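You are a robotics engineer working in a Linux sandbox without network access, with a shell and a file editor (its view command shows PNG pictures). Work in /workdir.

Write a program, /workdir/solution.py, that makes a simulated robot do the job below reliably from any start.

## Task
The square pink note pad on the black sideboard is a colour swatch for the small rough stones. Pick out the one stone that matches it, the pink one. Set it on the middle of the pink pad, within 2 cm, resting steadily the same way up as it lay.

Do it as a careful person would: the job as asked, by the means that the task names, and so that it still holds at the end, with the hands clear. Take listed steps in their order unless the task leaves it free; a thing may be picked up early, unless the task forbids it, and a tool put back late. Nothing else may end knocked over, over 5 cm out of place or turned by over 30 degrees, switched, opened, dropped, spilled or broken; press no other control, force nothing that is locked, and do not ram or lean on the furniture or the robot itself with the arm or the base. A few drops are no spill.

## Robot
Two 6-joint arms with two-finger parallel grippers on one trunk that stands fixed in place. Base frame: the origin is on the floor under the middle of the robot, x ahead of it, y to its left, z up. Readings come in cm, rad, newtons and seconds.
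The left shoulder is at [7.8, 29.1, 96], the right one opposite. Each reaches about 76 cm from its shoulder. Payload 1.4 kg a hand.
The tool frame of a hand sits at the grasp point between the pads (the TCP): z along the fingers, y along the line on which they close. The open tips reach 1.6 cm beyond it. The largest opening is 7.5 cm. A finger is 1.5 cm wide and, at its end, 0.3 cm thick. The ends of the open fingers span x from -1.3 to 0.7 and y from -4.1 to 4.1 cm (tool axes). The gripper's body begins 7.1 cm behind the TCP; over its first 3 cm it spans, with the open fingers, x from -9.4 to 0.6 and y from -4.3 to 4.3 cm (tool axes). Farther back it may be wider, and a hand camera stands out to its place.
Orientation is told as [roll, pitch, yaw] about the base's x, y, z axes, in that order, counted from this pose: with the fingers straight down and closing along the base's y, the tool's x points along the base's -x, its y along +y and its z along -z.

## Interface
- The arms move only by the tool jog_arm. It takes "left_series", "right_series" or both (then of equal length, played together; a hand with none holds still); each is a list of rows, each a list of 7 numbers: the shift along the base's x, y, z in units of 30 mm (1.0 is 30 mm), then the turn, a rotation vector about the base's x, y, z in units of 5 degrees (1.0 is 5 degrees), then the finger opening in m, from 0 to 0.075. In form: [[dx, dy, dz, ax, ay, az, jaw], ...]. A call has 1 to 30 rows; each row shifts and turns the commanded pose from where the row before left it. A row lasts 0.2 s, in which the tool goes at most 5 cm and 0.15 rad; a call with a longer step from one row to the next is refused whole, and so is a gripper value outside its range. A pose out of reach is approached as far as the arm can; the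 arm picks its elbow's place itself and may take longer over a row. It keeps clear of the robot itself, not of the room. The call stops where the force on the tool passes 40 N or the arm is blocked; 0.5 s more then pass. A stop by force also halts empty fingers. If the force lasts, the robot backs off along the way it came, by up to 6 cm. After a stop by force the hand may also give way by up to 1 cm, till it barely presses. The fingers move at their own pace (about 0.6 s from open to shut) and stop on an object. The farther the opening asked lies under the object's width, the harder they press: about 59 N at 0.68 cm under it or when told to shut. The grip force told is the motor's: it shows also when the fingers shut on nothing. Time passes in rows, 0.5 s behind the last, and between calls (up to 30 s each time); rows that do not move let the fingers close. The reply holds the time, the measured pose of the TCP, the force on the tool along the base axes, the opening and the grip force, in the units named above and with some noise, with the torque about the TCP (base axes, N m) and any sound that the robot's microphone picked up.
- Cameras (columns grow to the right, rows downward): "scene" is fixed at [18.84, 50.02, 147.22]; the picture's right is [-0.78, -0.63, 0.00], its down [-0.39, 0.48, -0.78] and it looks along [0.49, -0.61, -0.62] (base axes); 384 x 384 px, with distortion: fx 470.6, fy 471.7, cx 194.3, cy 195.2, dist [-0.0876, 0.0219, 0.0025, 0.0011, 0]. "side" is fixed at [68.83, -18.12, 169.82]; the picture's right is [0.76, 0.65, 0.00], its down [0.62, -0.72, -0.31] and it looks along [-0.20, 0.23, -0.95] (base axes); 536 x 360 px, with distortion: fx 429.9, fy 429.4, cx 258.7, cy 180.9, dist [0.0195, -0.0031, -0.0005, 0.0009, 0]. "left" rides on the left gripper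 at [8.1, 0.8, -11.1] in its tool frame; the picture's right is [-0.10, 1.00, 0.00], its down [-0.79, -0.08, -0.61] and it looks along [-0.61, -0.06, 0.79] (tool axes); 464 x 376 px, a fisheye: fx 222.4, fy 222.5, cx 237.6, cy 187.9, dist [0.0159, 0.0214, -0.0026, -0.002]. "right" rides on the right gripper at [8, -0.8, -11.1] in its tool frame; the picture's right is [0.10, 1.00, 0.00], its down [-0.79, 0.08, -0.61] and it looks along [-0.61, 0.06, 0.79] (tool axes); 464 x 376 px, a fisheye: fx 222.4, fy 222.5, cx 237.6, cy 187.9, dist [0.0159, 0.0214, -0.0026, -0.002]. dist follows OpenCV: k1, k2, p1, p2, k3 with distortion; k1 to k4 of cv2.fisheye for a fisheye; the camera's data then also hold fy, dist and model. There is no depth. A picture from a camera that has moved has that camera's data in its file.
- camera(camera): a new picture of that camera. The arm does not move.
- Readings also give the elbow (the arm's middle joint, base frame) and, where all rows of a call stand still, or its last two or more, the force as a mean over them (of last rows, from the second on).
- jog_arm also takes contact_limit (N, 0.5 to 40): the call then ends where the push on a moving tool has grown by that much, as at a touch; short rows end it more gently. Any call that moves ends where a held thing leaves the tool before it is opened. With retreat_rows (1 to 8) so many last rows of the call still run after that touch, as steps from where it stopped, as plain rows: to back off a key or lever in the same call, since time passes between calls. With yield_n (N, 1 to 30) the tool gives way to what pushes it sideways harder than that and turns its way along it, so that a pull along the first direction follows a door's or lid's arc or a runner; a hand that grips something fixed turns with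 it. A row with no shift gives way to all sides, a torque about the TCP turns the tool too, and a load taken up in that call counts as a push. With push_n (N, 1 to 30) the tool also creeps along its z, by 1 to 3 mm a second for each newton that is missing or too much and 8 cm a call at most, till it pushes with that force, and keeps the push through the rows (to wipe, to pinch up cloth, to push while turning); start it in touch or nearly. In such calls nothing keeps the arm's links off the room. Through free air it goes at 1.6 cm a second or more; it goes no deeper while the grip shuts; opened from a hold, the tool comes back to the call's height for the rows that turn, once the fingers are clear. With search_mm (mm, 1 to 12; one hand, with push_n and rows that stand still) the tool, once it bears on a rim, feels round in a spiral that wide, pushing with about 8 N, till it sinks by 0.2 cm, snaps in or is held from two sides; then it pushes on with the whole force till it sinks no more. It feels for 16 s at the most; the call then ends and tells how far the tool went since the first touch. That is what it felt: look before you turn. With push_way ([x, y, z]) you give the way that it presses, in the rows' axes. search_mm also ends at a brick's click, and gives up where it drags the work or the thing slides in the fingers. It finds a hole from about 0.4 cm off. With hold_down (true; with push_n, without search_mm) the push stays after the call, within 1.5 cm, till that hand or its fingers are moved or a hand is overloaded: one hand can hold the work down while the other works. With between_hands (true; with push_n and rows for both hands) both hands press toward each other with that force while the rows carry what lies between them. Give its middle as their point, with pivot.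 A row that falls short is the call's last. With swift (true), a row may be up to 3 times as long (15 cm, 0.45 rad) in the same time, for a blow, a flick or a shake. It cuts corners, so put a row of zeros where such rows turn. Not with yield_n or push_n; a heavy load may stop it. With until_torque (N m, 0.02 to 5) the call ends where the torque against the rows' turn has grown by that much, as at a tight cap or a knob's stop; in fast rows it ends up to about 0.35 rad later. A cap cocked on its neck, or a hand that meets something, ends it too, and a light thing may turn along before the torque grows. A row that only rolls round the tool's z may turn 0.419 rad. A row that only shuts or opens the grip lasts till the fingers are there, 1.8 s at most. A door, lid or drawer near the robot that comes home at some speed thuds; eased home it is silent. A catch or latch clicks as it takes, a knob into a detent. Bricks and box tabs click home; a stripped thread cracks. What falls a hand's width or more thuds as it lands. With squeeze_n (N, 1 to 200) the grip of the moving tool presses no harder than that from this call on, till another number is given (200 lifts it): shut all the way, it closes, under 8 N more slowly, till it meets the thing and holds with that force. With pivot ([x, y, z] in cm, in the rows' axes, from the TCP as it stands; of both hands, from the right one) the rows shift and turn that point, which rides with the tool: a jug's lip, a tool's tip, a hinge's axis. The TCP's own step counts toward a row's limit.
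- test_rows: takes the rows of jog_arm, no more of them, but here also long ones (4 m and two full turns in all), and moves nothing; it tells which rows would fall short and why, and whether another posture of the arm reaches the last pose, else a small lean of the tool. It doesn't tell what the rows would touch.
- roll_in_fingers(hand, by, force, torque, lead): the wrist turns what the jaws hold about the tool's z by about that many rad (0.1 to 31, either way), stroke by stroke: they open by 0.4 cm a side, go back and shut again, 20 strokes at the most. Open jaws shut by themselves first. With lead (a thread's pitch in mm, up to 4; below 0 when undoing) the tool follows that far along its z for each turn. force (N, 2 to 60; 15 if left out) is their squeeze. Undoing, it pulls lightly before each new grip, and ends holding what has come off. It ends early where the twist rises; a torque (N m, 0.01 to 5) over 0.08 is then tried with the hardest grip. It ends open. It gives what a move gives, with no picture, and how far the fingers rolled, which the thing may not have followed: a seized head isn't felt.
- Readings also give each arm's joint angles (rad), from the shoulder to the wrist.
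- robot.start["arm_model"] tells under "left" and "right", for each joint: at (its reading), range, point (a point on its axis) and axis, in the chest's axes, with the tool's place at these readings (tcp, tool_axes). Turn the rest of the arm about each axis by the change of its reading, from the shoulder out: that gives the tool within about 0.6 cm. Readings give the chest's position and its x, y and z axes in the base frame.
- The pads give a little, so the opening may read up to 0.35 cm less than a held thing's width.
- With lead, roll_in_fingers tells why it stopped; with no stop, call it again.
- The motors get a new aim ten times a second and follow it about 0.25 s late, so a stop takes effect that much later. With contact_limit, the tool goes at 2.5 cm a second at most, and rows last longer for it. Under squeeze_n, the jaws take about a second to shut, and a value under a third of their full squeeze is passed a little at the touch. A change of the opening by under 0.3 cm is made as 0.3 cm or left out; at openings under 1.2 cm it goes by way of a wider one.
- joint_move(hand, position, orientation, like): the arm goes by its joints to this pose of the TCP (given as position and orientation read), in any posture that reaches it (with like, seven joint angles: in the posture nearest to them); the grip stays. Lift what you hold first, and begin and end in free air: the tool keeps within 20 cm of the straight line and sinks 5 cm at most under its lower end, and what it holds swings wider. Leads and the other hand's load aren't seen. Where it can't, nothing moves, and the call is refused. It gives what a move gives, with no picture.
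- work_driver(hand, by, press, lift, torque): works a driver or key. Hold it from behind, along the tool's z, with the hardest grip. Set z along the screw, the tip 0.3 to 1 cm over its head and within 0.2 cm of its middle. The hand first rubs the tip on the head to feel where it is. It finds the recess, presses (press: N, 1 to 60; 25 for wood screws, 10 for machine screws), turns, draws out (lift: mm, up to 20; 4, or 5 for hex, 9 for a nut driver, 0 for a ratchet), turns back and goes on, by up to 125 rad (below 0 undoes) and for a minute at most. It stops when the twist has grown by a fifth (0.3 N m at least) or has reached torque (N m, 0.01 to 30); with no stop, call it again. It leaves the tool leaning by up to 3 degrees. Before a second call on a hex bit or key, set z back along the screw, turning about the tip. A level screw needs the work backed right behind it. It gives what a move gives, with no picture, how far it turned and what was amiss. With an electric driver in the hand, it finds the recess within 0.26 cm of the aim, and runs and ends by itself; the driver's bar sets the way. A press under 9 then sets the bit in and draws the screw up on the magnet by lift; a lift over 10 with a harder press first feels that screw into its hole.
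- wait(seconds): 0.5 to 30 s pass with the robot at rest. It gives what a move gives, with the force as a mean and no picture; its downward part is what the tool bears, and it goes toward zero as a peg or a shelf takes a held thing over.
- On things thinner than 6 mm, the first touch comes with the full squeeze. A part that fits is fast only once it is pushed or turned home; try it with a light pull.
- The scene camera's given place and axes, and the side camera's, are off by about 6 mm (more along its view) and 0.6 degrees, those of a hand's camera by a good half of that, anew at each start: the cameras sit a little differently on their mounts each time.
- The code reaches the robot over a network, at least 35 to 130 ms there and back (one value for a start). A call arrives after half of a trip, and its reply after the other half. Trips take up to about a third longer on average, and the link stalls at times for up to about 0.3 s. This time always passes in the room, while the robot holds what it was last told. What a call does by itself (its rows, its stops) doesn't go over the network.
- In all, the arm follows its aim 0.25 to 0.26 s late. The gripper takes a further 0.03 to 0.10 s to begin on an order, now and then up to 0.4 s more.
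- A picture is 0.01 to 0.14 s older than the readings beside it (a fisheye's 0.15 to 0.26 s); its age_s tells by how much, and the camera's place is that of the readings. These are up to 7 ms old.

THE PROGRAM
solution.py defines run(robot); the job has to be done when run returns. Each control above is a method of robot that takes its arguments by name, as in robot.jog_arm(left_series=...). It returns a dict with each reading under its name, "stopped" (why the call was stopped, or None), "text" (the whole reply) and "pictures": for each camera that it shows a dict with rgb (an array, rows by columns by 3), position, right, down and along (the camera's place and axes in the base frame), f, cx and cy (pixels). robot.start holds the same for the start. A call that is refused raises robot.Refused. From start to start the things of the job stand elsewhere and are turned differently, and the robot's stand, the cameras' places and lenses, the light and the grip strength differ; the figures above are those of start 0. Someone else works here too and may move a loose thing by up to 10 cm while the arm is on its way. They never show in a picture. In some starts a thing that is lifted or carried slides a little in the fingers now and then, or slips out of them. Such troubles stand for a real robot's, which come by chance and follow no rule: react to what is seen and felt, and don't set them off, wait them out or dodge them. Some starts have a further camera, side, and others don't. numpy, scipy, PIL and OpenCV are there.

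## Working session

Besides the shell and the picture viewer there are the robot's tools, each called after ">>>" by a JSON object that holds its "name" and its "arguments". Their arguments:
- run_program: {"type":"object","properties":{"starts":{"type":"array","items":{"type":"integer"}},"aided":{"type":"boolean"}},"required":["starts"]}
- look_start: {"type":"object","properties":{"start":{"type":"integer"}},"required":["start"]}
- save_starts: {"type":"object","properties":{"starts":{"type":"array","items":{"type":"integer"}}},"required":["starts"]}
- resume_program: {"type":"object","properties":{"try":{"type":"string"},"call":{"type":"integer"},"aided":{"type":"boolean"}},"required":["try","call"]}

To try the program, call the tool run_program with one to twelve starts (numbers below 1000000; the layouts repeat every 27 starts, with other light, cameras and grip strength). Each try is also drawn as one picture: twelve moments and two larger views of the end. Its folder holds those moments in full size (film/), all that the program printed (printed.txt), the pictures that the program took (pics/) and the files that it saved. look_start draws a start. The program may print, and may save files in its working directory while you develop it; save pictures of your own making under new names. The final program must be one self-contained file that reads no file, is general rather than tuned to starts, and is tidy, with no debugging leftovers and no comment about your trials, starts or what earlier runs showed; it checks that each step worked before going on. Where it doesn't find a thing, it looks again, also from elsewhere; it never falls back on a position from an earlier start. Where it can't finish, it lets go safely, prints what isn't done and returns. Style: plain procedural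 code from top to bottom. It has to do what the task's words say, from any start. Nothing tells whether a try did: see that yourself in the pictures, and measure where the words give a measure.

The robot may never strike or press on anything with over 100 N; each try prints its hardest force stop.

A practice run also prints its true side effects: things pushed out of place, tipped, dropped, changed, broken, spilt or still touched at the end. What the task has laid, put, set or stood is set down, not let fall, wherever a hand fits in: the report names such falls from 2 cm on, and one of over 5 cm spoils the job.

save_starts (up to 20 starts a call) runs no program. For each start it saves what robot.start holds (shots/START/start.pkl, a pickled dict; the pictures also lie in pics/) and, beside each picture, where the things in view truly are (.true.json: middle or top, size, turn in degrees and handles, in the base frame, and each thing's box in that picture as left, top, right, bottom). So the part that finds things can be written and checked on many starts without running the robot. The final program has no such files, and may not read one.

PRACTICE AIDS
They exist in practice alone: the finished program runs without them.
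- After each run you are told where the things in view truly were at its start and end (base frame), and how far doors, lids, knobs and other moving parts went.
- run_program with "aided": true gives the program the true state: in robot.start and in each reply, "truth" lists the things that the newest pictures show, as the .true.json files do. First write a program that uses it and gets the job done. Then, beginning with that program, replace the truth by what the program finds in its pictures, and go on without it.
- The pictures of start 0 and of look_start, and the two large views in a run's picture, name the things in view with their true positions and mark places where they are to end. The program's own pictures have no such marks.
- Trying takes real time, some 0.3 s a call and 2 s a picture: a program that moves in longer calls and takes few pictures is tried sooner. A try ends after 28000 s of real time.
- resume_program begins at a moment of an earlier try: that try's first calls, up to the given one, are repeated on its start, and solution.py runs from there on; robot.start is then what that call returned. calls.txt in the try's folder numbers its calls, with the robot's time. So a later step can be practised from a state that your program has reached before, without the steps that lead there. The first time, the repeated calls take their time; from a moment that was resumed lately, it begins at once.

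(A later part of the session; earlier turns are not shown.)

```bash
cd /workdir && cat src/a_head.py src/b_geom.py src/c_see.py
```

```text
"""Takes the pink stone out of its dish and sets it on the middle of the pink note pad.

Lengths are in cm, headings and tilts in degrees. A pose is a pair (position, axes) with the
tool's axes as columns. A tilt counts from the fingers pointing straight down.
"""
from types import SimpleNamespace

import cv2
import numpy as np
from scipy import ndimage
from scipy.optimize import least_squares
from scipy.spatial.transform import Rotation

HANDS = ("left", "right")
UP = np.array([0.0, 0.0, 1.0])
FINGERS_DOWN = np.diag([-1.0, 1.0, -1.0])

# How far the readings may be from the truth (one standard deviation).
JOINT_DOUBT = np.radians([1.0, 3.0, 4.0, 4.0, 3.0, 3.0])
REST_DOUBT = 0.5  # of the fingertips' place, with the arm drawn in
PLAY_DOUBT = np.radians(0.15)  # of the first joint, anew at each stop
MOUNT_DOUBT = np.r_[np.radians([0.35] * 3), 0.35, 0.35, 0.6]
TOP_HEIGHT, TOP_DOUBT = 84.0, 8.0  # of a sideboard, before it has been measured

PINK = np.array([0.5, 0.24])  # log(R * B / G^2) and log(R / B)
PALEST_PINK = 0.18
# The least pinkness and the least share of its own brightness within a patch, and its worst mismatch.
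PAD_LIMITS = PALEST_PINK, 0.5, 0.8
STONE_LIMITS = 0.26, 0.15, 0.35

SHOULDER = np.eye(6)[1]  # picks out the joint that lowers the arm
SHOULDER_LEAD = np.radians(0.85)  # how far friction makes it trail its command
SKID = 0.45  # how far the fingertips slide outwards while they feel for a surface
ELBOW_SLACK = 0.5  # how much of the arm's full stretch is left unused

WORK_TILT = 50  # any flatter, and the hand's camera hangs lower than the fingertips
MOST_TIP = 13  # the stone may be set down tipped by this much and still settles as it lay
WIDE_OPEN = 6.0
FINGER_ROOM = 0.6  # on each side of the stone; wider fingers would land on its neighbours
SQUEEZE = 15  # N
RIM_LIFT = 4.5  # takes the stone and the fingertips over the rim of a shallow dish
NEAR_ENOUGH = 1.4  # to the pad's middle: 2 cm are asked, less the error of measuring
ROUNDS = 7

# ---------------------------------------------------------------- geometry

def unit(vectors):
    return vectors / np.linalg.norm(vectors, axis=-1, keepdims=True)


def turn(vector):
    return cv2.Rodrigues(np.asarray(vector, float))[0]


def level(heading):
    return turn(UP * np.radians(heading))[:, 0]


def tool_axes(heading, tilt):
    return turn(UP * np.radians(heading)) @ turn([0, -np.radians(tilt), 0]) @ FINGERS_DOWN


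def arm_shape(start, hand):
    model = start["arm_model"][hand]
    chest, chest_axes = np.array(start["chest position"]), np.array(start["chest axes"])
    points = chest + np.array(model["point"]) @ chest_axes
    roll_way = np.array(model["axis"][6]) @ chest_axes
    base, shoulder, _, elbow, wrist, bow, roll = points
    cross = roll + roll_way * (roll_way @ (bow - roll))
    tcp = chest + np.array(model["tcp"]) @ chest_axes
    return SimpleNamespace(
        base=np.r_[base[:2], shoulder[2]], shoulder=np.linalg.norm((shoulder - base)[:2]),
        upper=np.linalg.norm(elbow - shoulder), fore=np.linalg.norm(wrist - elbow),
        wrist=np.linalg.norm(cross - wrist), cross=np.array(model["tool_axes"]) @ chest_axes @ (cross - tcp))


def rest_pose(arm):
    return arm.base + [20, 0, 6], tool_axes(0, 0)


def posture(arm, pose):
    """The six joint axes at this pose of the tool, and how much farther the arm could stretch."""
    position, axes = pose
    cross = position + axes @ arm.cross
    out = unit((cross - arm.base) * [1, 1, 0])
    side = np.cross(UP, out)
    link = unit(axes[:, 2] - side * (side @ axes[:, 2]))
    wrist = cross - arm.wrist * link
    shoulder = arm.base + arm.shoulder * out
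    span = np.linalg.norm(wrist - shoulder)
    line = (wrist - shoulder) / span
    along = min((span ** 2 + arm.upper ** 2 - arm.fore ** 2) / (2 * span), arm.upper)
    elbow = shoulder + along * line + np.sqrt(arm.upper ** 2 - along ** 2) * np.cross(line, side)
    return SimpleNamespace(points=[arm.base, shoulder, elbow, wrist, cross, cross],
                           ways=[UP, side, side, side, np.cross(side, link), axes[:, 2]],
                           elbow=elbow, slack=arm.upper + arm.fore - span)


def bend(joints, angles, pose):
    """Where a frame that rides on the hand gets to when the joints turn by these angles."""
    position, axes = pose
    for point, way, angle in zip(joints.points[::-1], joints.ways[::-1], angles[::-1]):
        rotation = turn(way * angle)
        position, axes = point + rotation @ (position - point), rotation @ axes
    return position, axes


def swung_up(arm, pose, by):
    """Where the tool gets to when the shoulder alone lifts it by so much."""
    joints = posture(arm, pose)
    return bend(joints, -by / np.linalg.norm((pose[0] - joints.points[1])[:2]) * SHOULDER, pose)


def pixel_rays(picture, pixels):
    """Unit rays through these pixels, in the camera's axes."""
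    focus = np.array([picture["f"], picture.get("fy", picture["f"])])
    flat = (np.asarray(pixels, float) - [picture["cx"], picture["cy"]]) / focus
    dist = np.array(picture.get("dist", np.zeros(5)), float)
    if picture.get("model") != "fisheye":
        flat = cv2.undistortPoints(flat[:, None], np.eye(3), dist)[:, 0]
        return unit(np.c_[flat, np.ones(len(flat))])
    angle = radius = np.linalg.norm(flat, axis=1) + 1e-9
    for _ in range(8):
        angle = radius / np.polyval(np.r_[dist[3::-1], 1], angle ** 2)
    return np.c_[flat * (np.sin(angle) / radius)[:, None], np.cos(angle)]


def meet_level(camera, rays, height):
    """Where a camera's rays meet the level plane at this height."""
    position, axes = camera
    rays = rays @ axes.T
    return position + rays * (position[2] - height) / np.maximum(-rays[..., 2:], 1e-3)


# ---------------------------------------------------------------- pictures

def colours(picture):
    """How pink, how warm and how bright each pixel is, the first two against the picture's cast."""
    rgb = cv2.GaussianBlur(picture["rgb"].astype(np.float32), (0, 0), 0.8)
    red, green, blue = np.moveaxis(np.log(rgb + 8), 2, 0)
    plain = (rgb.max(axis=2) < 245) & (rgb.min(axis=2) >= min(25, np.median(rgb.min(axis=2))))
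    pink, warm = red + blue - 2 * green, red - blue
    return pink - np.median(pink[plain]), warm - np.median(warm[plain]), rgb[..., 0]


def outline(mask):
    """The pixels round the largest piece of a mask."""
    pieces = cv2.findContours(mask.astype(np.uint8), cv2.RETR_EXTERNAL, cv2.CHAIN_APPROX_NONE)[0]
    return max(pieces, key=cv2.contourArea)[:, 0]


def pink_patches(picture, least_pink, least_bright, worst_match, ignored=False):
    """Outlines of the pink patches, less their mirror image in the gloss, the best match first."""
    pink, warm, bright = colours(picture)
    pink = np.where(ignored, 0, pink)
    bleached = np.interp(bright, [235, 250], [1.0, 0.4])
    mask = (pink > least_pink * bleached) & (warm < 0.8 * pink + 0.2) & (bright > 20)
    labels, _ = ndimage.label(ndimage.binary_opening(mask, np.ones((3, 3))))
    patches = []
    for label in np.flatnonzero(np.bincount(labels.ravel()) >= 20)[1:]:
        patch = labels == label
        around = ndimage.binary_dilation(patch, iterations=4) & ~ndimage.binary_dilation(patch, iterations=2)
        patch &= bright > least_bright * np.percentile(bright[patch], 80)
        off_tint = np.linalg.norm([np.median(pink[patch]), np.median(warm[patch])] - PINK)
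        dimness = max(0.0, 0.6 - np.median(bright[patch]) / np.median(bright))
        mismatch = off_tint + max(0.0, np.percentile(pink[around], 75)) + dimness / 2
        pixels = outline(patch)
        if mismatch < worst_match and pixels.min() > 0 and (pixels < np.array(patch.shape[::-1]) - 1).all():
            patches.append((mismatch, pixels))
    return [pixels for _, pixels in sorted(patches, key=lambda patch: patch[0])]


def pad_insets(picture, camera, pad):
    """How far inside the pad's square each pixel's ray passes, by height over the pad's top."""
    shape = picture["rgb"].shape[:2]
    rays = pixel_rays(picture, np.indices(shape)[::-1].reshape(2, -1).T)
    insets = {}
    for height in (-2, -1, 0, 1):
        offsets = (meet_level(camera, rays, pad[2] + height) - pad[:3]) @ turn(UP * pad[3])
        insets[height] = pad[4] / 2 - np.abs(offsets[:, :2]).max(axis=1).reshape(shape)
    return insets


def stone_patches(picture, camera, pad, radius):
    """Outlines of what may be the stone, given the pad's place.

    Beside the pad it shows by its colour. On the pad, pink on pink, it shows by its sharp dark rim.
    """
    pink, _, bright = colours(picture)
    pinkish = (pink > PALEST_PINK) & (bright > 20)
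    inset = pad_insets(picture, camera, pad)
    top = inset[0] > 0.5
    if pinkish[top].sum() <= top.sum() / 2:
        return pink_patches(picture, *STONE_LIMITS)
    found = pink_patches(picture, *STONE_LIMITS, np.max([inset[0], inset[-1], inset[-2]], axis=0) > -0.6)

    scale = picture["f"] / np.linalg.norm(pad[:3] - camera[0])
    slopes = np.array(np.gradient(np.log(bright + 8))) * scale * top
    steepness = np.linalg.norm(slopes, axis=0) + 1e-6
    slopes *= np.clip(steepness / 0.3 - 1, 0, 1) / steepness
    reach = int(1.6 * radius * scale) + 1
    ways = np.mgrid[-reach:reach + 1, -reach:reach + 1] / scale
    spans = np.linalg.norm(ways, axis=0) + 1e-6
    ring = np.exp(-((spans - radius) / 0.35) ** 2)
    score = sum(cv2.filter2D(slope, -1, way / spans * ring / ring.sum()) for slope, way in zip(slopes, ways))
    score *= pinkish & (inset[1] > 0)
    if score.max() > 0.16:
        middle = np.unravel_index(score.argmax(), score.shape)[::-1]
        angles = np.linspace(0, 2 * np.pi, 24)
        found.insert(0, middle + radius * scale * np.c_[np.cos(angles), np.sin(angles)])
    return found


def face_on(rays, camera):
    """An outline as seen along its middle: that view's axes (sideways, up, ahead) and its points."""
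    ahead = unit(rays.mean(axis=0))
    sideways = unit(np.cross(ahead, UP @ camera[1]))
    frame = np.array([sideways, np.cross(sideways, ahead), ahead])
    points = rays @ frame.T
    return frame, (points[:, :2] / points[:, 2:]).astype(np.float32)


def stone_shape(rays, camera, height):
    """Takes an outline for that of a stone whose middle is at this height, if its size allows."""
    frame, points = face_on(rays, camera)
    hull = cv2.moments(cv2.convexHull(points))
    if cv2.contourArea(points) <= 0.7 * hull["m00"]:
        return None
    ray = unit(np.array([hull["m10"], hull["m01"], hull["m00"]]) @ frame)
    place = meet_level(camera, ray, height)
    distance = np.linalg.norm(place - camera[0])
    short, long = sorted(distance * np.array(cv2.minAreaRect(points)[1]))
    if not (short > 1.2 and 1.8 < long < 5.5):
        return None
    return SimpleNamespace(guess=place, ray=ray, width=distance * np.ptp(points[:, 0]),
                           radius=distance * np.sqrt(hull["m00"] / np.pi))


def pad_shape(rays, camera, height):
    """Takes an outline for that of a square pad whose top is at this height, if its size allows.

    The pad is told by planes through the camera that graze its far and side edges, since
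    its flanks and their mirror image blur the near ones.
    """
    frame, points = face_on(rays, camera)
    top = meet_level(camera, rays, height)[:, :2].astype(np.float32)
    middle, sides, yaw = cv2.minAreaRect(top)
    width = np.ptp(points[:, 0]) * np.linalg.norm(np.r_[middle, height] - camera[0])
    whole = cv2.contourArea(points) > 0.78 * cv2.contourArea(cv2.convexHull(points))
    if not (whole and 5.5 < width < 14 and min(sides) > 4.5):
        return None
    angles = np.linspace(0, np.pi, 9)
    ways = np.c_[np.cos(angles), np.sin(angles)]
    planes = unit(np.c_[ways, -(points @ ways.T).max(axis=0)] @ frame)
    return SimpleNamespace(guess=np.r_[middle, height, np.radians(yaw), min(sides)], planes=planes)


def pad_corners(pad):
    angles = pad[3] + np.pi / 4 + np.pi / 2 * np.arange(4)
    return pad[:3] + pad[4] / np.sqrt(2) * np.c_[np.cos(angles), np.sin(angles), np.zeros(4)]
```

```bash
cd /workdir && cat src/d_est.py src/e_move.py
```

```text
# ---------------------------------------------------------------- where things are

def new_rig(robot):
    """All that is known: the readings, the commands, and the unknowns with the sights that fix them."""
    start = robot.start
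    rig = SimpleNamespace(
        robot=robot, reading=start, arms={hand: arm_shape(start, hand) for hand in HANDS},
        fixed_cameras=[camera for camera in ("scene", "side") if camera in start["pictures"]],
        jaw={hand: min(start[hand + "_gripper_width"], 7.5) for hand in HANDS},
        prior={}, value={}, sights=[], misfit=0.0, latest={}, tilt=WORK_TILT)
    rig.command = {hand: read_pose(rig, hand) for hand in HANDS}
    for camera in rig.fixed_cameras:
        add_unknown(rig, camera, np.zeros(6), MOUNT_DOUBT)
    for hand in HANDS:
        add_unknown(rig, hand, np.zeros(6), 0.55 * MOUNT_DOUBT)
        add_unknown(rig, hand + " joints", np.zeros(6), JOINT_DOUBT)
    return rig


def add_unknown(rig, key, guess, doubt):
    rig.prior[key] = np.array([guess, doubt], float)
    rig.value[key] = np.array(guess, float)


def where(rig, name):
    return rig.value[rig.latest[name]][:3]


def new_place(rig, name, guess, height_doubt=1.0):
    """Begins anew on a thing's place. Its height and size are kept once they have been measured."""
    doubt = np.array([20, 20, TOP_DOUBT, 0.5, 1.5][:len(guess)])
    if sum(sight.key[0] == name for sight in rig.sights) > 2:
        doubt[2] = height_doubt
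        if name == "pad":
            guess[4], doubt[2], doubt[4] = rig.value[rig.latest[name]][4], 0.1, 0.1
    rig.latest[name] = (name, len(rig.prior))
    add_unknown(rig, rig.latest[name], guess, doubt)


def off_middle(rig, place):
    return np.linalg.norm((place - where(rig, "pad"))[:2])


def read_pose(rig, hand):
    axes = Rotation.from_euler("xyz", rig.reading[hand + "_orientation"]).as_matrix() @ FINGERS_DOWN
    return np.array(rig.reading[hand + "_position"], float), axes


def true_pose(rig, hand):
    pose = read_pose(rig, hand)
    return bend(posture(rig.arms[hand], pose), rig.value[hand + " joints"], pose)


def as_read(rig, hand, pose):
    """What the readings show when the tool truly has this pose."""
    return bend(posture(rig.arms[hand], pose), -rig.value[hand + " joints"], pose)


def true_camera(view, value):
    (position, axes), mount = view.pose, value[view.camera]
    pose = position + axes @ mount[3:], axes @ turn(mount[:3])
    if not view.joints:
        return pose
    return bend(view.joints, value[view.camera + " joints"] + value[view.key] * np.eye(6)[0], pose)


def sight_errors(sight, value):
    """How far a sight is from what these values would show, in standard deviations."""
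    position, axes = true_camera(sight.view, value)
    thing = value[sight.key]
    distance = np.linalg.norm(thing[:3] - position)
    if sight.key[0] == "stone":
        return (unit(thing - position) @ axes - sight.ray) / np.hypot(0.15 / distance, 0.002)
    gaps = unit(pad_corners(thing) - position) @ axes @ sight.planes.T
    return gaps.max(axis=0) / np.hypot(0.12 / distance, 0.004)


def adjust(rig, sights):
    """The joint offsets, camera mounts and places that fit these sights best, and the misfit left."""
    means, doubts = np.hstack(list(rig.prior.values()))
    cuts = np.cumsum([prior.shape[1] for prior in rig.prior.values()])[:-1]
    rest = {hand: (posture(arm, rest_pose(arm)), rest_pose(arm)) for hand, arm in rig.arms.items()}

    def values(steps):
        return dict(zip(rig.prior, np.split(means + doubts * steps, cuts)))

    def errors(steps):
        value = values(steps)
        at_rest = [bend(joints, value[hand + " joints"], pose)[0] - pose[0] for hand, (joints, pose) in rest.items()]
        return np.concatenate([steps, np.ravel(at_rest) / REST_DOUBT] + [sight_errors(sight, value) for sight in sights])

    fit = least_squares(errors, (np.hstack([rig.value[key] for key in rig.prior]) - means) / doubts,
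                        ftol=1e-3, max_nfev=20)
    return values(fit.x), 2 * fit.cost


def note_sight(rig, name, sight, sought):
    """Adds a sight, and tells whether it did.

    If it does not fit the earlier ones, a thing that was sought has moved and gets a new place,
    while a glimpse in passing is dropped.
    """
    if name in rig.latest:
        sight.key = rig.latest[name]
        value, misfit = adjust(rig, rig.sights + [sight])
        if misfit < rig.misfit + (50 if sought else 15):
            rig.sights.append(sight)
            rig.value, rig.misfit = value, misfit
            return True
    if sought:
        new_place(rig, name, sight.guess)
        sight.key = rig.latest[name]
        rig.sights.append(sight)
        rig.value, rig.misfit = adjust(rig, rig.sights)
    return sought


def take_view(rig, camera, picture=None):
    picture = picture or rig.robot.camera(camera=camera)["pictures"][camera]
    pose = np.array(picture["position"]), np.array([picture["right"], picture["down"], picture["along"]]).T
    view = SimpleNamespace(camera=camera, picture=picture, pose=pose, joints=None, key=("view", len(rig.prior)))
    if camera in HANDS:
        view.tool = read_pose(rig, camera)
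        view.joints = posture(rig.arms[camera], view.tool)
        add_unknown(rig, view.key, [0.0], [PLAY_DOUBT])
    return view


def behind_fingers(view, rays):
    """Whether the hand that bears the camera may hide some of these rays."""
    if not view.joints:
        return False
    (position, axes), (tool, tool_frame) = view.pose, view.tool
    origin, rays = (position - tool) @ tool_frame, rays @ axes.T @ tool_frame
    crossing = origin + rays * (origin[0] - 0.7) / np.maximum(-rays[:, :1], 1e-3)
    return ((crossing[:, 2] < 2.5) & (np.abs(crossing[:, 1]) < 6)).any()


def outlines(rig, view, name):
    """What may be the stone or the pad in a view, the likeliest first."""
    if name == "pad":
        return pink_patches(view.picture, *PAD_LIMITS)
    radii = [sight.radius for sight in rig.sights if sight.key[0] == "stone"]
    if not radii:
        return pink_patches(view.picture, *STONE_LIMITS)
    return stone_patches(view.picture, true_camera(view, rig.value), rig.value[rig.latest["pad"]], np.median(radii))


def spot(rig, view, name, within=14.0, sought=True):
    """Looks for the stone or the pad in a view, so far from its last place at most, and notes the sight."""
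    camera = true_camera(view, rig.value)
    last = where(rig, name) if name in rig.latest else None
    shape_of = stone_shape if name == "stone" else pad_shape
    for pixels in outlines(rig, view, name):
        rays = pixel_rays(view.picture, pixels)
        sight = shape_of(rays, camera, TOP_HEIGHT if last is None else last[2])
        if sight is None or behind_fingers(view, rays):
            continue
        if min(np.linalg.norm(sight.guess[:3] - arm.base) for arm in rig.arms.values()) > 85:
            continue
        if last is None or np.linalg.norm(sight.guess[:3] - last) < within:
            sight.view = view
            return note_sight(rig, name, sight, sought)
    return False

# ---------------------------------------------------------------- moves

def jog(rig, hand, poses, still=2, **options):
    """Commands the hand through these poses. Tells whether it got through them."""
    rows, jaw = [], [rig.jaw[hand] / 100]
    for position, axes in poses:
        last_position, last_axes = rig.command[hand]
        rotation = Rotation.from_matrix(axes @ last_axes.T).as_rotvec(degrees=True)
        rows.append(((position - last_position) / 3).tolist() + (rotation / 5).tolist() + jaw)
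        rig.command[hand] = position, axes
    rig.reading = rig.robot.jog_arm(**{hand + "_series": rows + [[0.0] * 6 + jaw] * still}, **options)
    if rig.reading["stopped"] or "out of reach" in rig.reading["text"]:
        rig.command[hand] = read_pose(rig, hand)
        return False
    return True


def move(rig, hand, pose, step=2.0):
    """Goes straight to a true pose. The shoulder's command leads by as much as the joint trails it."""
    start, start_axes = read_pose(rig, hand)
    end, end_axes = as_read(rig, hand, pose)
    rotation = Rotation.from_matrix(end_axes @ start_axes.T).as_rotvec()
    count = int(np.clip(max(np.linalg.norm(end - start) / step, np.linalg.norm(rotation) / 0.06) + 1, 2, 28))
    poses, elbow = [], posture(rig.arms[hand], (start, start_axes)).elbow
    for share in (1 - np.cos(np.linspace(0, np.pi, count + 1)[1:])) / 2:
        between = start + share * (end - start), turn(share * rotation) @ start_axes
        joints = posture(rig.arms[hand], between)
        poses.append(bend(joints, SHOULDER_LEAD * np.sign(elbow[2] - joints.elbow[2]) * SHOULDER, between))
        elbow = joints.elbow
    return jog(rig, hand, poses)


def settle(rig, hand, pose, step=1.5, close=0.3):
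    """Goes to a true pose and takes up what the soft joints leave. Tells whether it got near."""
    position, axes = pose
    aim = position.copy()
    for _ in range(4):
        move(rig, hand, (aim, axes), step)
        miss = position - true_pose(rig, hand)[0]
        if rig.reading["stopped"] or not close < np.linalg.norm(miss) < 3:
            break
        aim += 0.8 * miss
    return not rig.reading["stopped"] and np.linalg.norm(miss) < close + 0.5


def rise(rig, hand, by):
    return settle(rig, hand, swung_up(rig.arms[hand], true_pose(rig, hand), by), close=0.5)


def touch_down(rig, hand, pose):
    """Lowers the tool till it rests on something, as is due at this pose. Tells how much higher it did.

    The forces read are too rough to feel a touch, but the tool then stops following its command.
    The shoulder alone does the lowering, so that no other joint's friction can feign that.
    """
    arm = rig.arms[hand]
    position, axes = swung_up(arm, pose, 2.0)
    settle(rig, hand, (position - SKID * level(heading_to(rig, hand, position)), axes), 0.7)
    free_lag, height = 1.4, read_pose(rig, hand)[0][2]
    while not rig.reading["stopped"] and rig.command[hand][0][2] > as_read(rig, hand, pose)[0][2] - 5.5:
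        jog(rig, hand, [swung_up(arm, rig.command[hand], -0.45)], still=3)
        last_height, height = height, read_pose(rig, hand)[0][2]
        lag = height - rig.command[hand][0][2]
        if last_height - height > 0.25:
            free_lag = max(lag, 1.0)
        elif lag > free_lag + 0.9:
            jog(rig, hand, [read_pose(rig, hand)])
            return true_pose(rig, hand)[0][2] - pose[0][2]
    return np.inf


def set_jaw(rig, hand, opening):
    rig.jaw[hand] = opening
    jog(rig, hand, [], still=7, squeeze_n=SQUEEZE)


def heading_to(rig, hand, place):
    x, y, _ = place - rig.arms[hand].base
    return np.degrees(np.arctan2(y, x))


def least_tilt(rig, hand, place, tilt=0):
    """The tilt, from the given one on, at which the hand reaches a place. Above 75 it does not."""
    heading = heading_to(rig, hand, place)
    while tilt <= 75 and posture(rig.arms[hand], as_read(rig, hand, (place, tool_axes(heading, tilt)))).slack < ELBOW_SLACK:
        tilt += 1
    return tilt


def within_reach(rig, hand, place, tilt):
    """Draws a place towards the arm's base till the hand reaches it at this tilt."""
    while least_tilt(rig, hand, place, tilt) > tilt:
        place = place - 0.2 * level(heading_to(rig, hand, place))
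    return place


def pose_by(rig, hand, place, back, above, tilt, swing=0):
    """A pose that faces a place from so far back and above, swung aside about the arm's base."""
    base = rig.arms[hand].base
    heading = heading_to(rig, hand, place) - swing * np.sign(base[1])
    position = base + (np.linalg.norm((place - base)[:2]) - back) * level(heading)
    position[2] = place[2] + above
    return position, tool_axes(heading, least_tilt(rig, hand, position, tilt))


def park(rig, hand):
    """Draws a hand back before its own shoulder, clear of the furniture and of the other arm."""
    base = rig.arms[hand].base
    position, axes = true_pose(rig, hand)
    if np.linalg.norm(position - rest_pose(rig.arms[hand])[0]) < 3:
        return
    if position[2] < base[2] + 2:
        move(rig, hand, (np.r_[position[:2] - 4 * level(heading_to(rig, hand, position))[:2], base[2] + 3], axes))
    move(rig, hand, rest_pose(rig.arms[hand]))
```

```bash
cd /workdir && cat src/f_job.py src/z_dev.py build.sh
```

```text
# ---------------------------------------------------------------- the job

def search(rig, hand, name):
    """Looks for a thing anywhere: round about with the hand's camera, then with the fixed ones."""
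    base = rig.arms[hand].base
    for heading in np.array([35, 15, 55, -5]) * -np.sign(base[1]):
        move(rig, hand, (base + 36 * level(heading) + 9 * UP, tool_axes(heading, 45)))
        if spot(rig, take_view(rig, hand), name, np.inf):
            return
    park(rig, hand)
    if not any(spot(rig, take_view(rig, camera), name, np.inf) for camera in rig.fixed_cameras):
        raise RuntimeError(f"the {name} is not to be seen")


def measure(rig, hand, name, stations):
    """Looks at a thing from these stations in turn, and anew if it is gone or has moved meanwhile."""
    misses = 0
    for _ in range(6):
        key = rig.latest[name]
        for back, above, tilt, swing in stations:
            move(rig, hand, pose_by(rig, hand, where(rig, name), back, above + misses, tilt, swing + 2 * misses))
            view = take_view(rig, hand)
            if name == "pad":
                seen = spot(rig, view, "pad")
                spot(rig, view, "stone", sought=False)
            else:
                if above > 12 or off_middle(rig, where(rig, "stone")) > 9:
                    spot(rig, view, "pad", sought=False)
                seen = spot(rig, view, "stone")
            if not seen:
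                print("UNSEEN", name, back, above, end="; ")
                misses += 1
                search(rig, hand, name)
            if not seen or rig.latest[name] != key:
                break
        else:
            return
    raise RuntimeError(f"the {name} cannot be made out well enough")


def survey(rig, hand):
    """Measures the stone and the pad from high up. A stone at the pad's edge would spoil its outline."""
    rig.jaw[hand] = WIDE_OPEN
    measure(rig, hand, "stone", [(15, 17, 30, 0)])
    if not 2.5 < off_middle(rig, where(rig, "stone")) < 9:
        measure(rig, hand, "pad", [(9, 14, 36, 0)])


def best_hand(rig, last_hand):
    """The hand that reaches the stone, and then the pad, with the least tilt over the working one."""
    return min(HANDS, key=lambda hand: [least_tilt(rig, hand, where(rig, name) + UP, WORK_TILT)
                                        for name in ("stone", "pad")] + [hand != last_hand])


def holds(rig, hand):
    return rig.jaw[hand] == 0 and 1.2 < rig.reading[hand + "_gripper_width"] < 4.6 \
        and "left the tool" not in (rig.reading["stopped"] or "")


def pick(rig, hand):
    """Takes the stone low by its sides. Gives the grip, if the fingers have it."""
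    measure(rig, hand, "stone", [(8, 12, 30, 16), (0, 8, rig.tilt, 9), (0, 7.5, rig.tilt, 0)])
    stone = where(rig, "stone")
    tilt = least_tilt(rig, hand, stone + 0.7 * UP, rig.tilt)
    if tilt > 75:
        raise RuntimeError("the stone lies out of reach")
    opening = WIDE_OPEN if off_middle(rig, stone) < 6 else rig.sights[-1].width + 2 * FINGER_ROOM
    rig.jaw[hand] = opening
    early = touch_down(rig, hand, pose_by(rig, hand, stone, 0.1, 0.7, tilt))
    print("pick", hand, tilt, "w%.1f early %.1f" % (opening, early), end="; ")
    if early > 1.1:
        rig.tilt = WORK_TILT if rig.tilt < 40 else rig.tilt - 8
        return None
    set_jaw(rig, hand, 0)
    position, axes = true_pose(rig, hand)
    grip = SimpleNamespace(pose=(position, axes), tilt=tilt, offset=(stone - position) @ axes * [1, 0, 1])
    return grip if holds(rig, hand) else None


def landing(rig, hand, grip):
    """The tool's pose that sets the stone on the pad's middle, or as near to it as this hand can."""
    pad = where(rig, "pad")
    offset = tool_axes(heading_to(rig, hand, pad), grip.tilt) @ grip.offset
    place = within_reach(rig, hand, pad + 1.7 * UP - offset * [1, 1, 0], grip.tilt + MOST_TIP)
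    print("short %.1f" % off_middle(rig, place + offset), "lean", least_tilt(rig, hand, place, grip.tilt), end="; ")
    return pose_by(rig, hand, place, 0, 0, grip.tilt)


def deliver(rig, hand, grip):
    """Carries the stone low to the pad, wherever that lies by then, and lowers it. Tells whether it rests."""
    if not rise(rig, hand, RIM_LIFT) or not holds(rig, hand):
        return False
    height = grip.pose[0][2] + RIM_LIFT
    for _ in range(4):
        key = rig.latest["pad"]
        above = within_reach(rig, hand, np.r_[where(rig, "pad")[:2], height], WORK_TILT + 3)
        if not settle(rig, hand, pose_by(rig, hand, above, 0, 0, WORK_TILT), 1.3, 0.8) or not holds(rig, hand):
            return False
        if not spot(rig, take_view(rig, hand), "pad"):
            print("PAD UNSEEN")
            height += 2
        elif rig.latest["pad"] == key:
            early = touch_down(rig, hand, landing(rig, hand, grip))
            print("early %.1f" % early, end="; ")
            return early < 1.6 and holds(rig, hand)
    return False


def put_back(rig, hand, grip):
    position, axes = true_pose(rig, hand)
    above = swung_up(rig.arms[hand], grip.pose, RIM_LIFT)
    rise(rig, hand, max(above[0][2] - position[2], 0))
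    move(rig, hand, above, 1.0)
    if holds(rig, hand):
        touch_down(rig, hand, grip.pose)


def transfer(rig, hand):
    """One try at bringing the stone to the pad. It ends with the hand open and lifted."""
    grip = pick(rig, hand)
    guess, height_doubt = where(rig, "stone"), 0.5
    if grip:
        if not deliver(rig, hand, grip) and holds(rig, hand):
            print("PUT BACK", rig.reading["stopped"])
            put_back(rig, hand, grip)
        if not holds(rig, hand):
            print("LOST", rig.reading["clock"], end="; ")
        position, axes = true_pose(rig, hand)
        guess = np.r_[(position + axes @ grip.offset)[:2], guess[2]]
        if off_middle(rig, guess) < 3:
            guess[2], height_doubt = where(rig, "pad")[2] + 0.9, 0.25 if holds(rig, hand) else 0.7
    else:
        print("NO GRIP", rig.reading["stopped"], rig.reading[hand + "_gripper_width"])
    new_place(rig, "stone", guess, height_doubt)
    if rig.jaw[hand] == 0:
        set_jaw(rig, hand, max(rig.reading[hand + "_gripper_width"], 2.5) + 2.5 * FINGER_ROOM)
    rise(rig, hand, 6)


def do_job(rig):
    for name in ("pad", "stone"):
        views = (take_view(rig, camera, rig.robot.start["pictures"][camera]) for camera in rig.fixed_cameras)
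        if not any(spot(rig, view, name) for view in views):
            search(rig, "left", name)
    hand = None
    for _ in range(ROUNDS):
        if best_hand(rig, hand) != hand:
            hand = best_hand(rig, hand)
            park(rig, HANDS[hand == "left"])
            survey(rig, hand)
        transfer(rig, hand)
        survey(rig, hand)
        print("off %.1f" % off_middle(rig, where(rig, "stone")))
        if off_middle(rig, where(rig, "stone")) < NEAR_ENOUGH:
            return
    raise RuntimeError(f"the stone still lies {off_middle(rig, where(rig, 'stone')):.1f} cm from the pad's middle")


def run(robot):
    rig = new_rig(robot)
    try:
        do_job(rig)
    except (RuntimeError, robot.Refused) as trouble:
        print("Not done:", trouble)
    for hand in HANDS:
        park(rig, hand)

import pickle, time, traceback
np.set_printoptions(precision=2, suppress=True, linewidth=200)
LOG = []
_run = run
class Tap:
    def __init__(s, robot): s._r = robot; s.start = robot.start; s.Refused = robot.Refused; s.T = {}
    def __getattr__(s, n):
        def f(**k):
            r = getattr(s._r, n)(**k)
            import sys
            fr = sys._getframe(1); st = []
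            while fr and fr.f_code.co_name != 'run': st.append(fr.f_code.co_name); fr = fr.f_back
            LOG.append(dict(call=n, args=k, reply=r, stack='/'.join(st[::-1]), value=dict(RIG[0].value) if RIG else None, latest=dict(RIG[0].latest) if RIG else None, command=dict(RIG[0].command)))
            return r
        return f
RIG = []
_new = new_rig
def new_rig(robot):
    RIG[:] = [_new(robot)]; return RIG[0]
_note = note_sight
def note_sight(rig, name, sight, sought):
    m, k = rig.misfit, rig.latest.get(name); ok = _note(rig, name, sight, sought)
    LOG.append(dict(call='note', name=name, key=rig.latest[name], dm=rig.misfit - m, value=dict(rig.value), camera=sight.view.camera + ('' if ok else ' DROP')))
    if k and k != rig.latest[name]: print('MOVED', name, where(rig, name) - rig.value[k][:3], 't', rig.reading['clock'], end='; ')
    return ok
def run(robot):
    try: _run(Tap(robot))
    except Exception: traceback.print_exc(); print(traceback.format_exc()[-600:])
    pickle.dump((robot.start, LOG), open('log.pkl', 'wb'))
cat src/[a-y]_*.py > final.py
if [ "$1" = final ]; then cp final.py solution.py; else cat final.py src/z_dev.py $1 > solution.py; fi
python -m py_compile solution.py
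```

```bash
cd /workdir && cat lost.py && python lost.py 'runs/*' 2>&1 | cut -c1-220 | tail -50; ls runs | wc -l
```

```text
# all holds of the given runs: how long, how far, and how they ended
from an import *
import glob
for a in sys.argv[1:]:
  for f in sorted(glob.glob('runs/'+a)):
    d=f[5:]
    try: S,L=load(d)
    except Exception: continue
    hold=None;out=[]
    for n,e,T,rd in tr(S,L):
        if e['call']!='jog_arm' or 'rhodonite stone' not in T: continue
        h='left' if 'left_series' in e['args'] else 'right';st=T['rhodonite stone'];jaw=e['args'][h+'_series'][-1][-1];w=rd[h+'_gripper_width']
        if jaw==0 and hold is None and w>1.2 and 'pick' in e['stack']: hold=(n,rd['clock'],np.array(st['centre']),w,rd[h+'_gripper_force'])
        elif hold and (jaw>0 or 'left the tool' in (rd['stopped'] or '')):
            if jaw==0: out.append('%s LOST call %d after %.1fs w0 %.2f F %.0f from %s to %s tilt %d in %s'%(h,n,rd['clock']-hold[1],hold[3],hold[4],hold[2],np.array(st['centre']),st['tilt'],e['stack'].split('/')[3:-1]))
            else: out.append('ok %.0fs'%(rd['clock']-hold[1]))
            hold=None
    if any('LOST' in o for o in out) or len(sys.argv)<2: print(d,*out,sep='\n   ')
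61
```

```bash
cd /workdir && cat an.py; cat refc.py; ls runs/019_start27; cat runs/019_start27/calls.txt | cut -c1-150 | sed -n 1,40p
```

```text
import sys,pickle
exec(open('final.py').read())
np.set_printoptions(precision=1,suppress=True,linewidth=200,floatmode='fixed')
def load(d):
    import glob
    return pickle.load(open(glob.glob(f'runs/{d}/log.pkl')[0],'rb'))
def tr(S,L):
    T={t['name']:t for t in S.get('truth',[])};rd=S;n=0
    for e in L:
        if e['call']!='note':
            n+=1
            for t in e['reply'].get('truth',[]): T[t['name']]=t
            if 'left_position' in e['reply']: rd=e['reply']
        yield n,e,T,rd
def tpose(S,rd,h,value):
    rig=SimpleNamespace(reading=rd,arms={h:arm_shape(S,h)},value=value);return true_pose(rig,h)
if __name__=='__main__':
    S,L=load(sys.argv[1]);kinds=sys.argv[2];lo,hi=(map(int,sys.argv[3:5]) if len(sys.argv)>3 else(0,999))
    for n,e,T,rd in tr(S,L):
        if not lo<=n<=hi: continue
        st=T.get('rhodonite stone',dict(centre=[0,0,0],yaw=0,tilt=0));pd=T.get('sticky notes',dict(centre=[0,0,0]))
        if e['call']=='note' and 'n' in kinds:
            v=e['value'][e['key']];X=np.array(st['centre'] if e['name']=='stone' else np.add(pd['centre'],[0,0,.5]))
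            print(n,'  ',e['camera'],e['key'],'dm %.1f'%e['dm'],'err',v[:3]-X,v[4:],'dq',np.degrees(e['value'][(e['camera'] if e['camera'] in HANDS else 'left')+' joints']))
        if e['call']=='jog_arm' and 'j' in kinds:
            h='left' if 'left_series' in e['args'] else 'right';p,R=tpose(S,rd,h,e['value'])
            print(n,h[0],e['stack'].replace('do_job/','').replace('/jog','').replace('/move',''),p,'t%.0f'%np.degrees(np.arccos(-R[2,2])),'w',rd[h+'_gripper_width'],'lag',e['command'][h][0]-rd[h+'_position'],'st',st['centre'],st['tilt'],(rd['stopped'] or '')[:60],'SHORT' if 'out of reach' in rd['text'] else '')
        if e['call']=='camera' and 'c' in kinds: print(n,'camera',e['args']['camera'],e['stack'])
# truth-anchored calibration of a run, then the hand's pose at each grip
from an import *
import glob
def calib(S,L,hand='left',hi=999):
    rig=new_rig(SimpleNamespace(start=S));ss=[]
    for n,e,T,rd in tr(S,L):
        if e['call']!='camera' or e['args']['camera']!=hand or n>hi: continue
        rig.reading=rd;p=e['reply']['pictures'][hand];v=take_view(rig,hand,p);v.n=n
        st,pd=T['rhodonite stone'],T['sticky notes'];onpad=np.linalg.norm(np.subtract(st['centre'],pd['centre']))<7
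        if onpad and rd[hand+'_gripper_width']>4.7: continue
        for name,t,f,lim in(('stone',st,stone_shape,(.26,.15,.9)),('pad',pd,pad_shape,(.18,.5,.9))):
            X=np.array(t['centre'])-[0,0,.1] if name=='stone' else np.r_[t['centre'][:2],t['centre'][2]+.55,np.radians(t['yaw']),7.55]
            for px in pink_patches(p,*lim):
                rays=pixel_rays(p,px);d=unit(X[:3]-v.pose[0])@v.pose[1]
                if unit(rays.mean(0))@d<np.cos(.18) or behind_fingers(v,rays): continue
                s=f(rays,v.pose,v.pose[0][2]+np.linalg.norm(X[:3]-v.pose[0])*(v.pose[1]@unit(rays.mean(0)))[2])
                if s: s.view=v;s.key=(name,n);add_unknown(rig,s.key,X,[.05,.05,.05,.01,.05][:len(X)]);ss.append(s);break
    v,m=adjust(rig,ss);return v,m,len(ss)
if __name__=='__main__':
  np.set_printoptions(precision=2)
  for a in sys.argv[1:]:
   for f in sorted(glob.glob('runs/'+a)):
    d=f[5:];S,L=load(d);v,m,k=calib(S,L);print(d,'misfit %.0f/%d'%(m,k),np.degrees(v['left joints']),v['left'][3:]);E=list(tr(S,L));E=[(n,e,dict(T),rd) for n,e,T,rd in tr(S,L) if e['call']!='note']
    for (n,e,T,rd),(n2,e2,T2,rd2) in zip(E,E[1:]):
        if 'touch_down' in e['stack'] and 'touch_down' not in e2['stack'] and 'left_series' in e['args']:
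            p,R=tpose(S,rd,'left',v);q,_=tpose(S,rd,'left',e['value']);Z=turn(UP*np.arctan2(p[1]-30,p[0]-6));nm='stone' if 'pick' in e['stack'] else 'pad'
            X=np.array(T['rhodonite stone']['centre'])-[0,0,.1] if nm=='stone' else np.add(T['sticky notes']['centre'],[0,0,.55])
            print('  ',n,nm,'tilt %.0f'%np.degrees(np.arccos(-R[2,2])),'tcp-thing ref',(p-X)@Z,'est',(q-e['value'][e['latest'][nm]][:3])@Z,'w',rd2['left_gripper_width'],'stone moved',np.subtract(T2['rhodonite stone']['centre'],T['rhodonite stone']['centre'])@Z,'tilt',T['rhodonite stone']['tilt'],T2['rhodonite stone']['tilt'])
calls.txt
film
film.png
log.pkl
pics
printed.txt
solution.py
1 2.7 s jog_arm
2 7.5 s jog_arm
3 7.6 s camera
4 12.3 s jog_arm
5 12.3 s camera
6 15.2 s jog_arm
7 15.2 s camera
8 17.9 s jog_arm
9 17.9 s camera
10 20.5 s jog_arm
11 20.6 s camera
12 23.3 s jog_arm
13 24.7 s jog_arm
14 26.1 s jog_arm
15 27.4 s jog_arm
16 28.8 s jog_arm
17 30.2 s jog_arm
18 31.5 s jog_arm
19 32.7 s jog_arm
20 35.7 s jog_arm
21 37.5 s jog_arm
22 41.0 s jog_arm
23 43.2 s jog_arm
24 45.1 s jog_arm
25 46.6 s jog_arm
26 49.4 s jog_arm
27 49.4 s camera
28 53.0 s jog_arm
29 53.0 s camera
30 55.5 s jog_arm
31 55.6 s camera
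32 58.4 s jog_arm
33 58.4 s camera
34 61.0 s jog_arm
35 61.0 s camera
36 64.2 s jog_arm
37 65.6 s jog_arm
38 67.0 s jog_arm
39 68.4 s jog_arm
40 69.7 s jog_arm
```

```bash
cd /workdir && python lost.py '*' 2>&1 | cut -c1-220 | tail -50; ls runs | tr '\n' ' '
```

```text
015_start26
   ok 37s
   ok 32s
   ok 39s
   left LOST call 219 after 10.3s w0 2.80 F 15 from [66.4 10.4 83.5] to [57.8 -2.4 83.1] tilt 117 in ['settle', 'move']
018_start19
   left LOST call 22 after 2.0s w0 2.77 F 12 from [66.4 16.2 83.5] to [66.1 16.4 83.5] tilt 0 in ['rise', 'settle', 'move']
   ok 34s
018_start26
   left LOST call 25 after 5.1s w0 2.80 F 9 from [66.2 10.8 83.5] to [63.5  2.8 83.5] tilt 0 in ['settle', 'move']
019_start11
   ok 34s
   right LOST call 71 after 1.6s w0 2.62 F 10 from [ 61.7 -16.2  84.0] to [ 61.8 -16.2  84.0] tilt 0 in ['rise', 'settle', 'move']
   ok 19s
019_start26
   left LOST call 24 after 2.9s w0 2.90 F 13 from [66.3 10.8 83.5] to [66.1 10.8 83.5] tilt 0 in ['rise', 'settle', 'move']
   ok 28s
019_start27
   left LOST call 22 after 5.3s w0 2.78 F 15 from [66.4 16.1 83.5] to [64.5  7.5 83.5] tilt 172 in ['settle', 'move']
   left LOST call 55 after 22.1s w0 3.10 F 16 from [64.5  7.6 83.5] to [ 61.0 -15.9  84.0] tilt 169 in ['touch_down']
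   ok 30s
003_start0 007_start0 007_start1 007_start16 007_start17 007_start3 007_start5 008_start3 009_start35 009_start8 010_start35 011_start35 012_start0 012_start1 012_start2 013_start1 013_start2 013_start31 013_start36 013_start41 013_start49 013_start54 013_start75 014_start0 014_start1 014_start11 014_start2 014_start24 014_start31 015_start0 015_start11 015_start21 015_start24 015_start26 015_start9 016_start11 017_start26 018_start0 018_start11 018_start12 018_start13 018_start14 018_start15 018_start18 018_start19 018_start26 018_start5 018_start6 018_start7 019_start10 019_start11 019_start15 019_start19 019_start20 019_start22 019_start23 019_start25 019_start26 019_start27 019_start35 019_start4 
```

```bash
cd /workdir && python an.py 019_start27 j 18 28 | cut -c1-230; python an.py 019_start26 j 18 28 | cut -c1-230
```

```text
18 l transfer/pick/touch_down [65.6 16.0 83.0] t51 w 4.2 lag [-0.8  0.4 -2.2] st [66.4, 16.1, 83.5] 0  
19 l transfer/pick/touch_down [65.7 15.9 83.2] t52 w 4.2 lag [-0.0  0.1 -0.1] st [66.4, 16.1, 83.5] 0  
20 l transfer/pick/set_jaw [65.7 15.8 83.3] t52 w 2.78 lag [-0.1  0.2 -0.2] st [66.4, 16.1, 83.5] 2  
21 l transfer/deliver/rise/settle [66.3 15.7 87.5] t56 w 2.78 lag [ 0.2 -0.1  1.2] st [66.9, 16.0, 87.6] 4  
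22 l transfer/deliver/settle [62.7  2.0 87.4] t54 w 0.5 lag [ -4.3 -16.5  -0.5] st [64.5, 7.5, 83.5] 172 stopped in row 12 (left hand): the held thing left the tool; 
23 l transfer/set_jaw [62.7  2.0 87.4] t54 w 4.0 lag [-0.0 -0.0  0.0] st [64.5, 7.5, 83.5] 172  
24 l transfer/rise/settle [63.1  1.8 92.9] t59 w 4.0 lag [ 0.1 -0.1  1.4] st [64.5, 7.5, 83.5] 172  
25 l transfer/rise/settle [63.2  1.8 93.4] t60 w 4.0 lag [ 0.1 -0.1  1.3] st [64.5, 7.5, 83.5] 172  
26 l survey/measure [49.2  8.6 98.7] t30 w 6.0 lag [-0.0  0.1  0.7] st [64.5, 7.5, 83.5] 172  
28 l survey/measure [ 55.0 -11.4  95.3] t48 w 6.0 lag [-0.2 -0.1 -0.7] st [64.5, 7.5, 83.5] 172  
18 l transfer/pick/touch_down [64.5 10.7 83.5] t50 w 4.2 lag [-0.2  0.2 -1.1] st [66.4, 11.1, 83.5] 0  
19 l transfer/pick/touch_down [64.6 10.7 83.5] t50 w 4.2 lag [-0.4  0.3 -1.5] st [66.4, 11.1, 83.5] 0  
20 l transfer/pick/touch_down [64.7 10.6 83.4] t50 w 4.2 lag [-0.6  0.4 -1.9] st [66.4, 11.1, 83.5] 0  
21 l transfer/pick/touch_down [65.0 10.6 83.4] t51 w 4.2 lag [-0.9  0.4 -2.3] st [66.4, 11.1, 83.5] 0  
22 l transfer/pick/touch_down [65.0 10.5 83.6] t51 w 4.2 lag [ 0.0  0.1 -0.1] st [66.4, 11.1, 83.5] 0  
23 l transfer/pick/set_jaw [65.0 10.4 83.6] t51 w 2.9 lag [ 0.0  0.1 -0.1] st [66.3, 10.8, 83.5] 1  
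24 l transfer/deliver/rise/settle [65.6 10.2 87.9] t55 w 0.0 lag [ 0.2 -0.1  1.1] st [66.1, 10.8, 83.5] 0 stopped in row 6 (left hand): the held thing left the tool;  
25 l transfer/set_jaw [65.6 10.3 87.9] t55 w 3.99 lag [-0.0 -0.0 -0.0] st [66.1, 10.8, 83.5] 0  
26 l transfer/rise/settle [66.0 10.2 93.4] t60 w 3.99 lag [ 0.1 -0.1  1.4] st [66.1, 10.8, 83.5] 0  
27 l survey/measure [ 51.6  15.0 100.2] t30 w 5.98 lag [-0.2 -0.0  0.8] st [66.1, 10.8, 83.5] 0  
```

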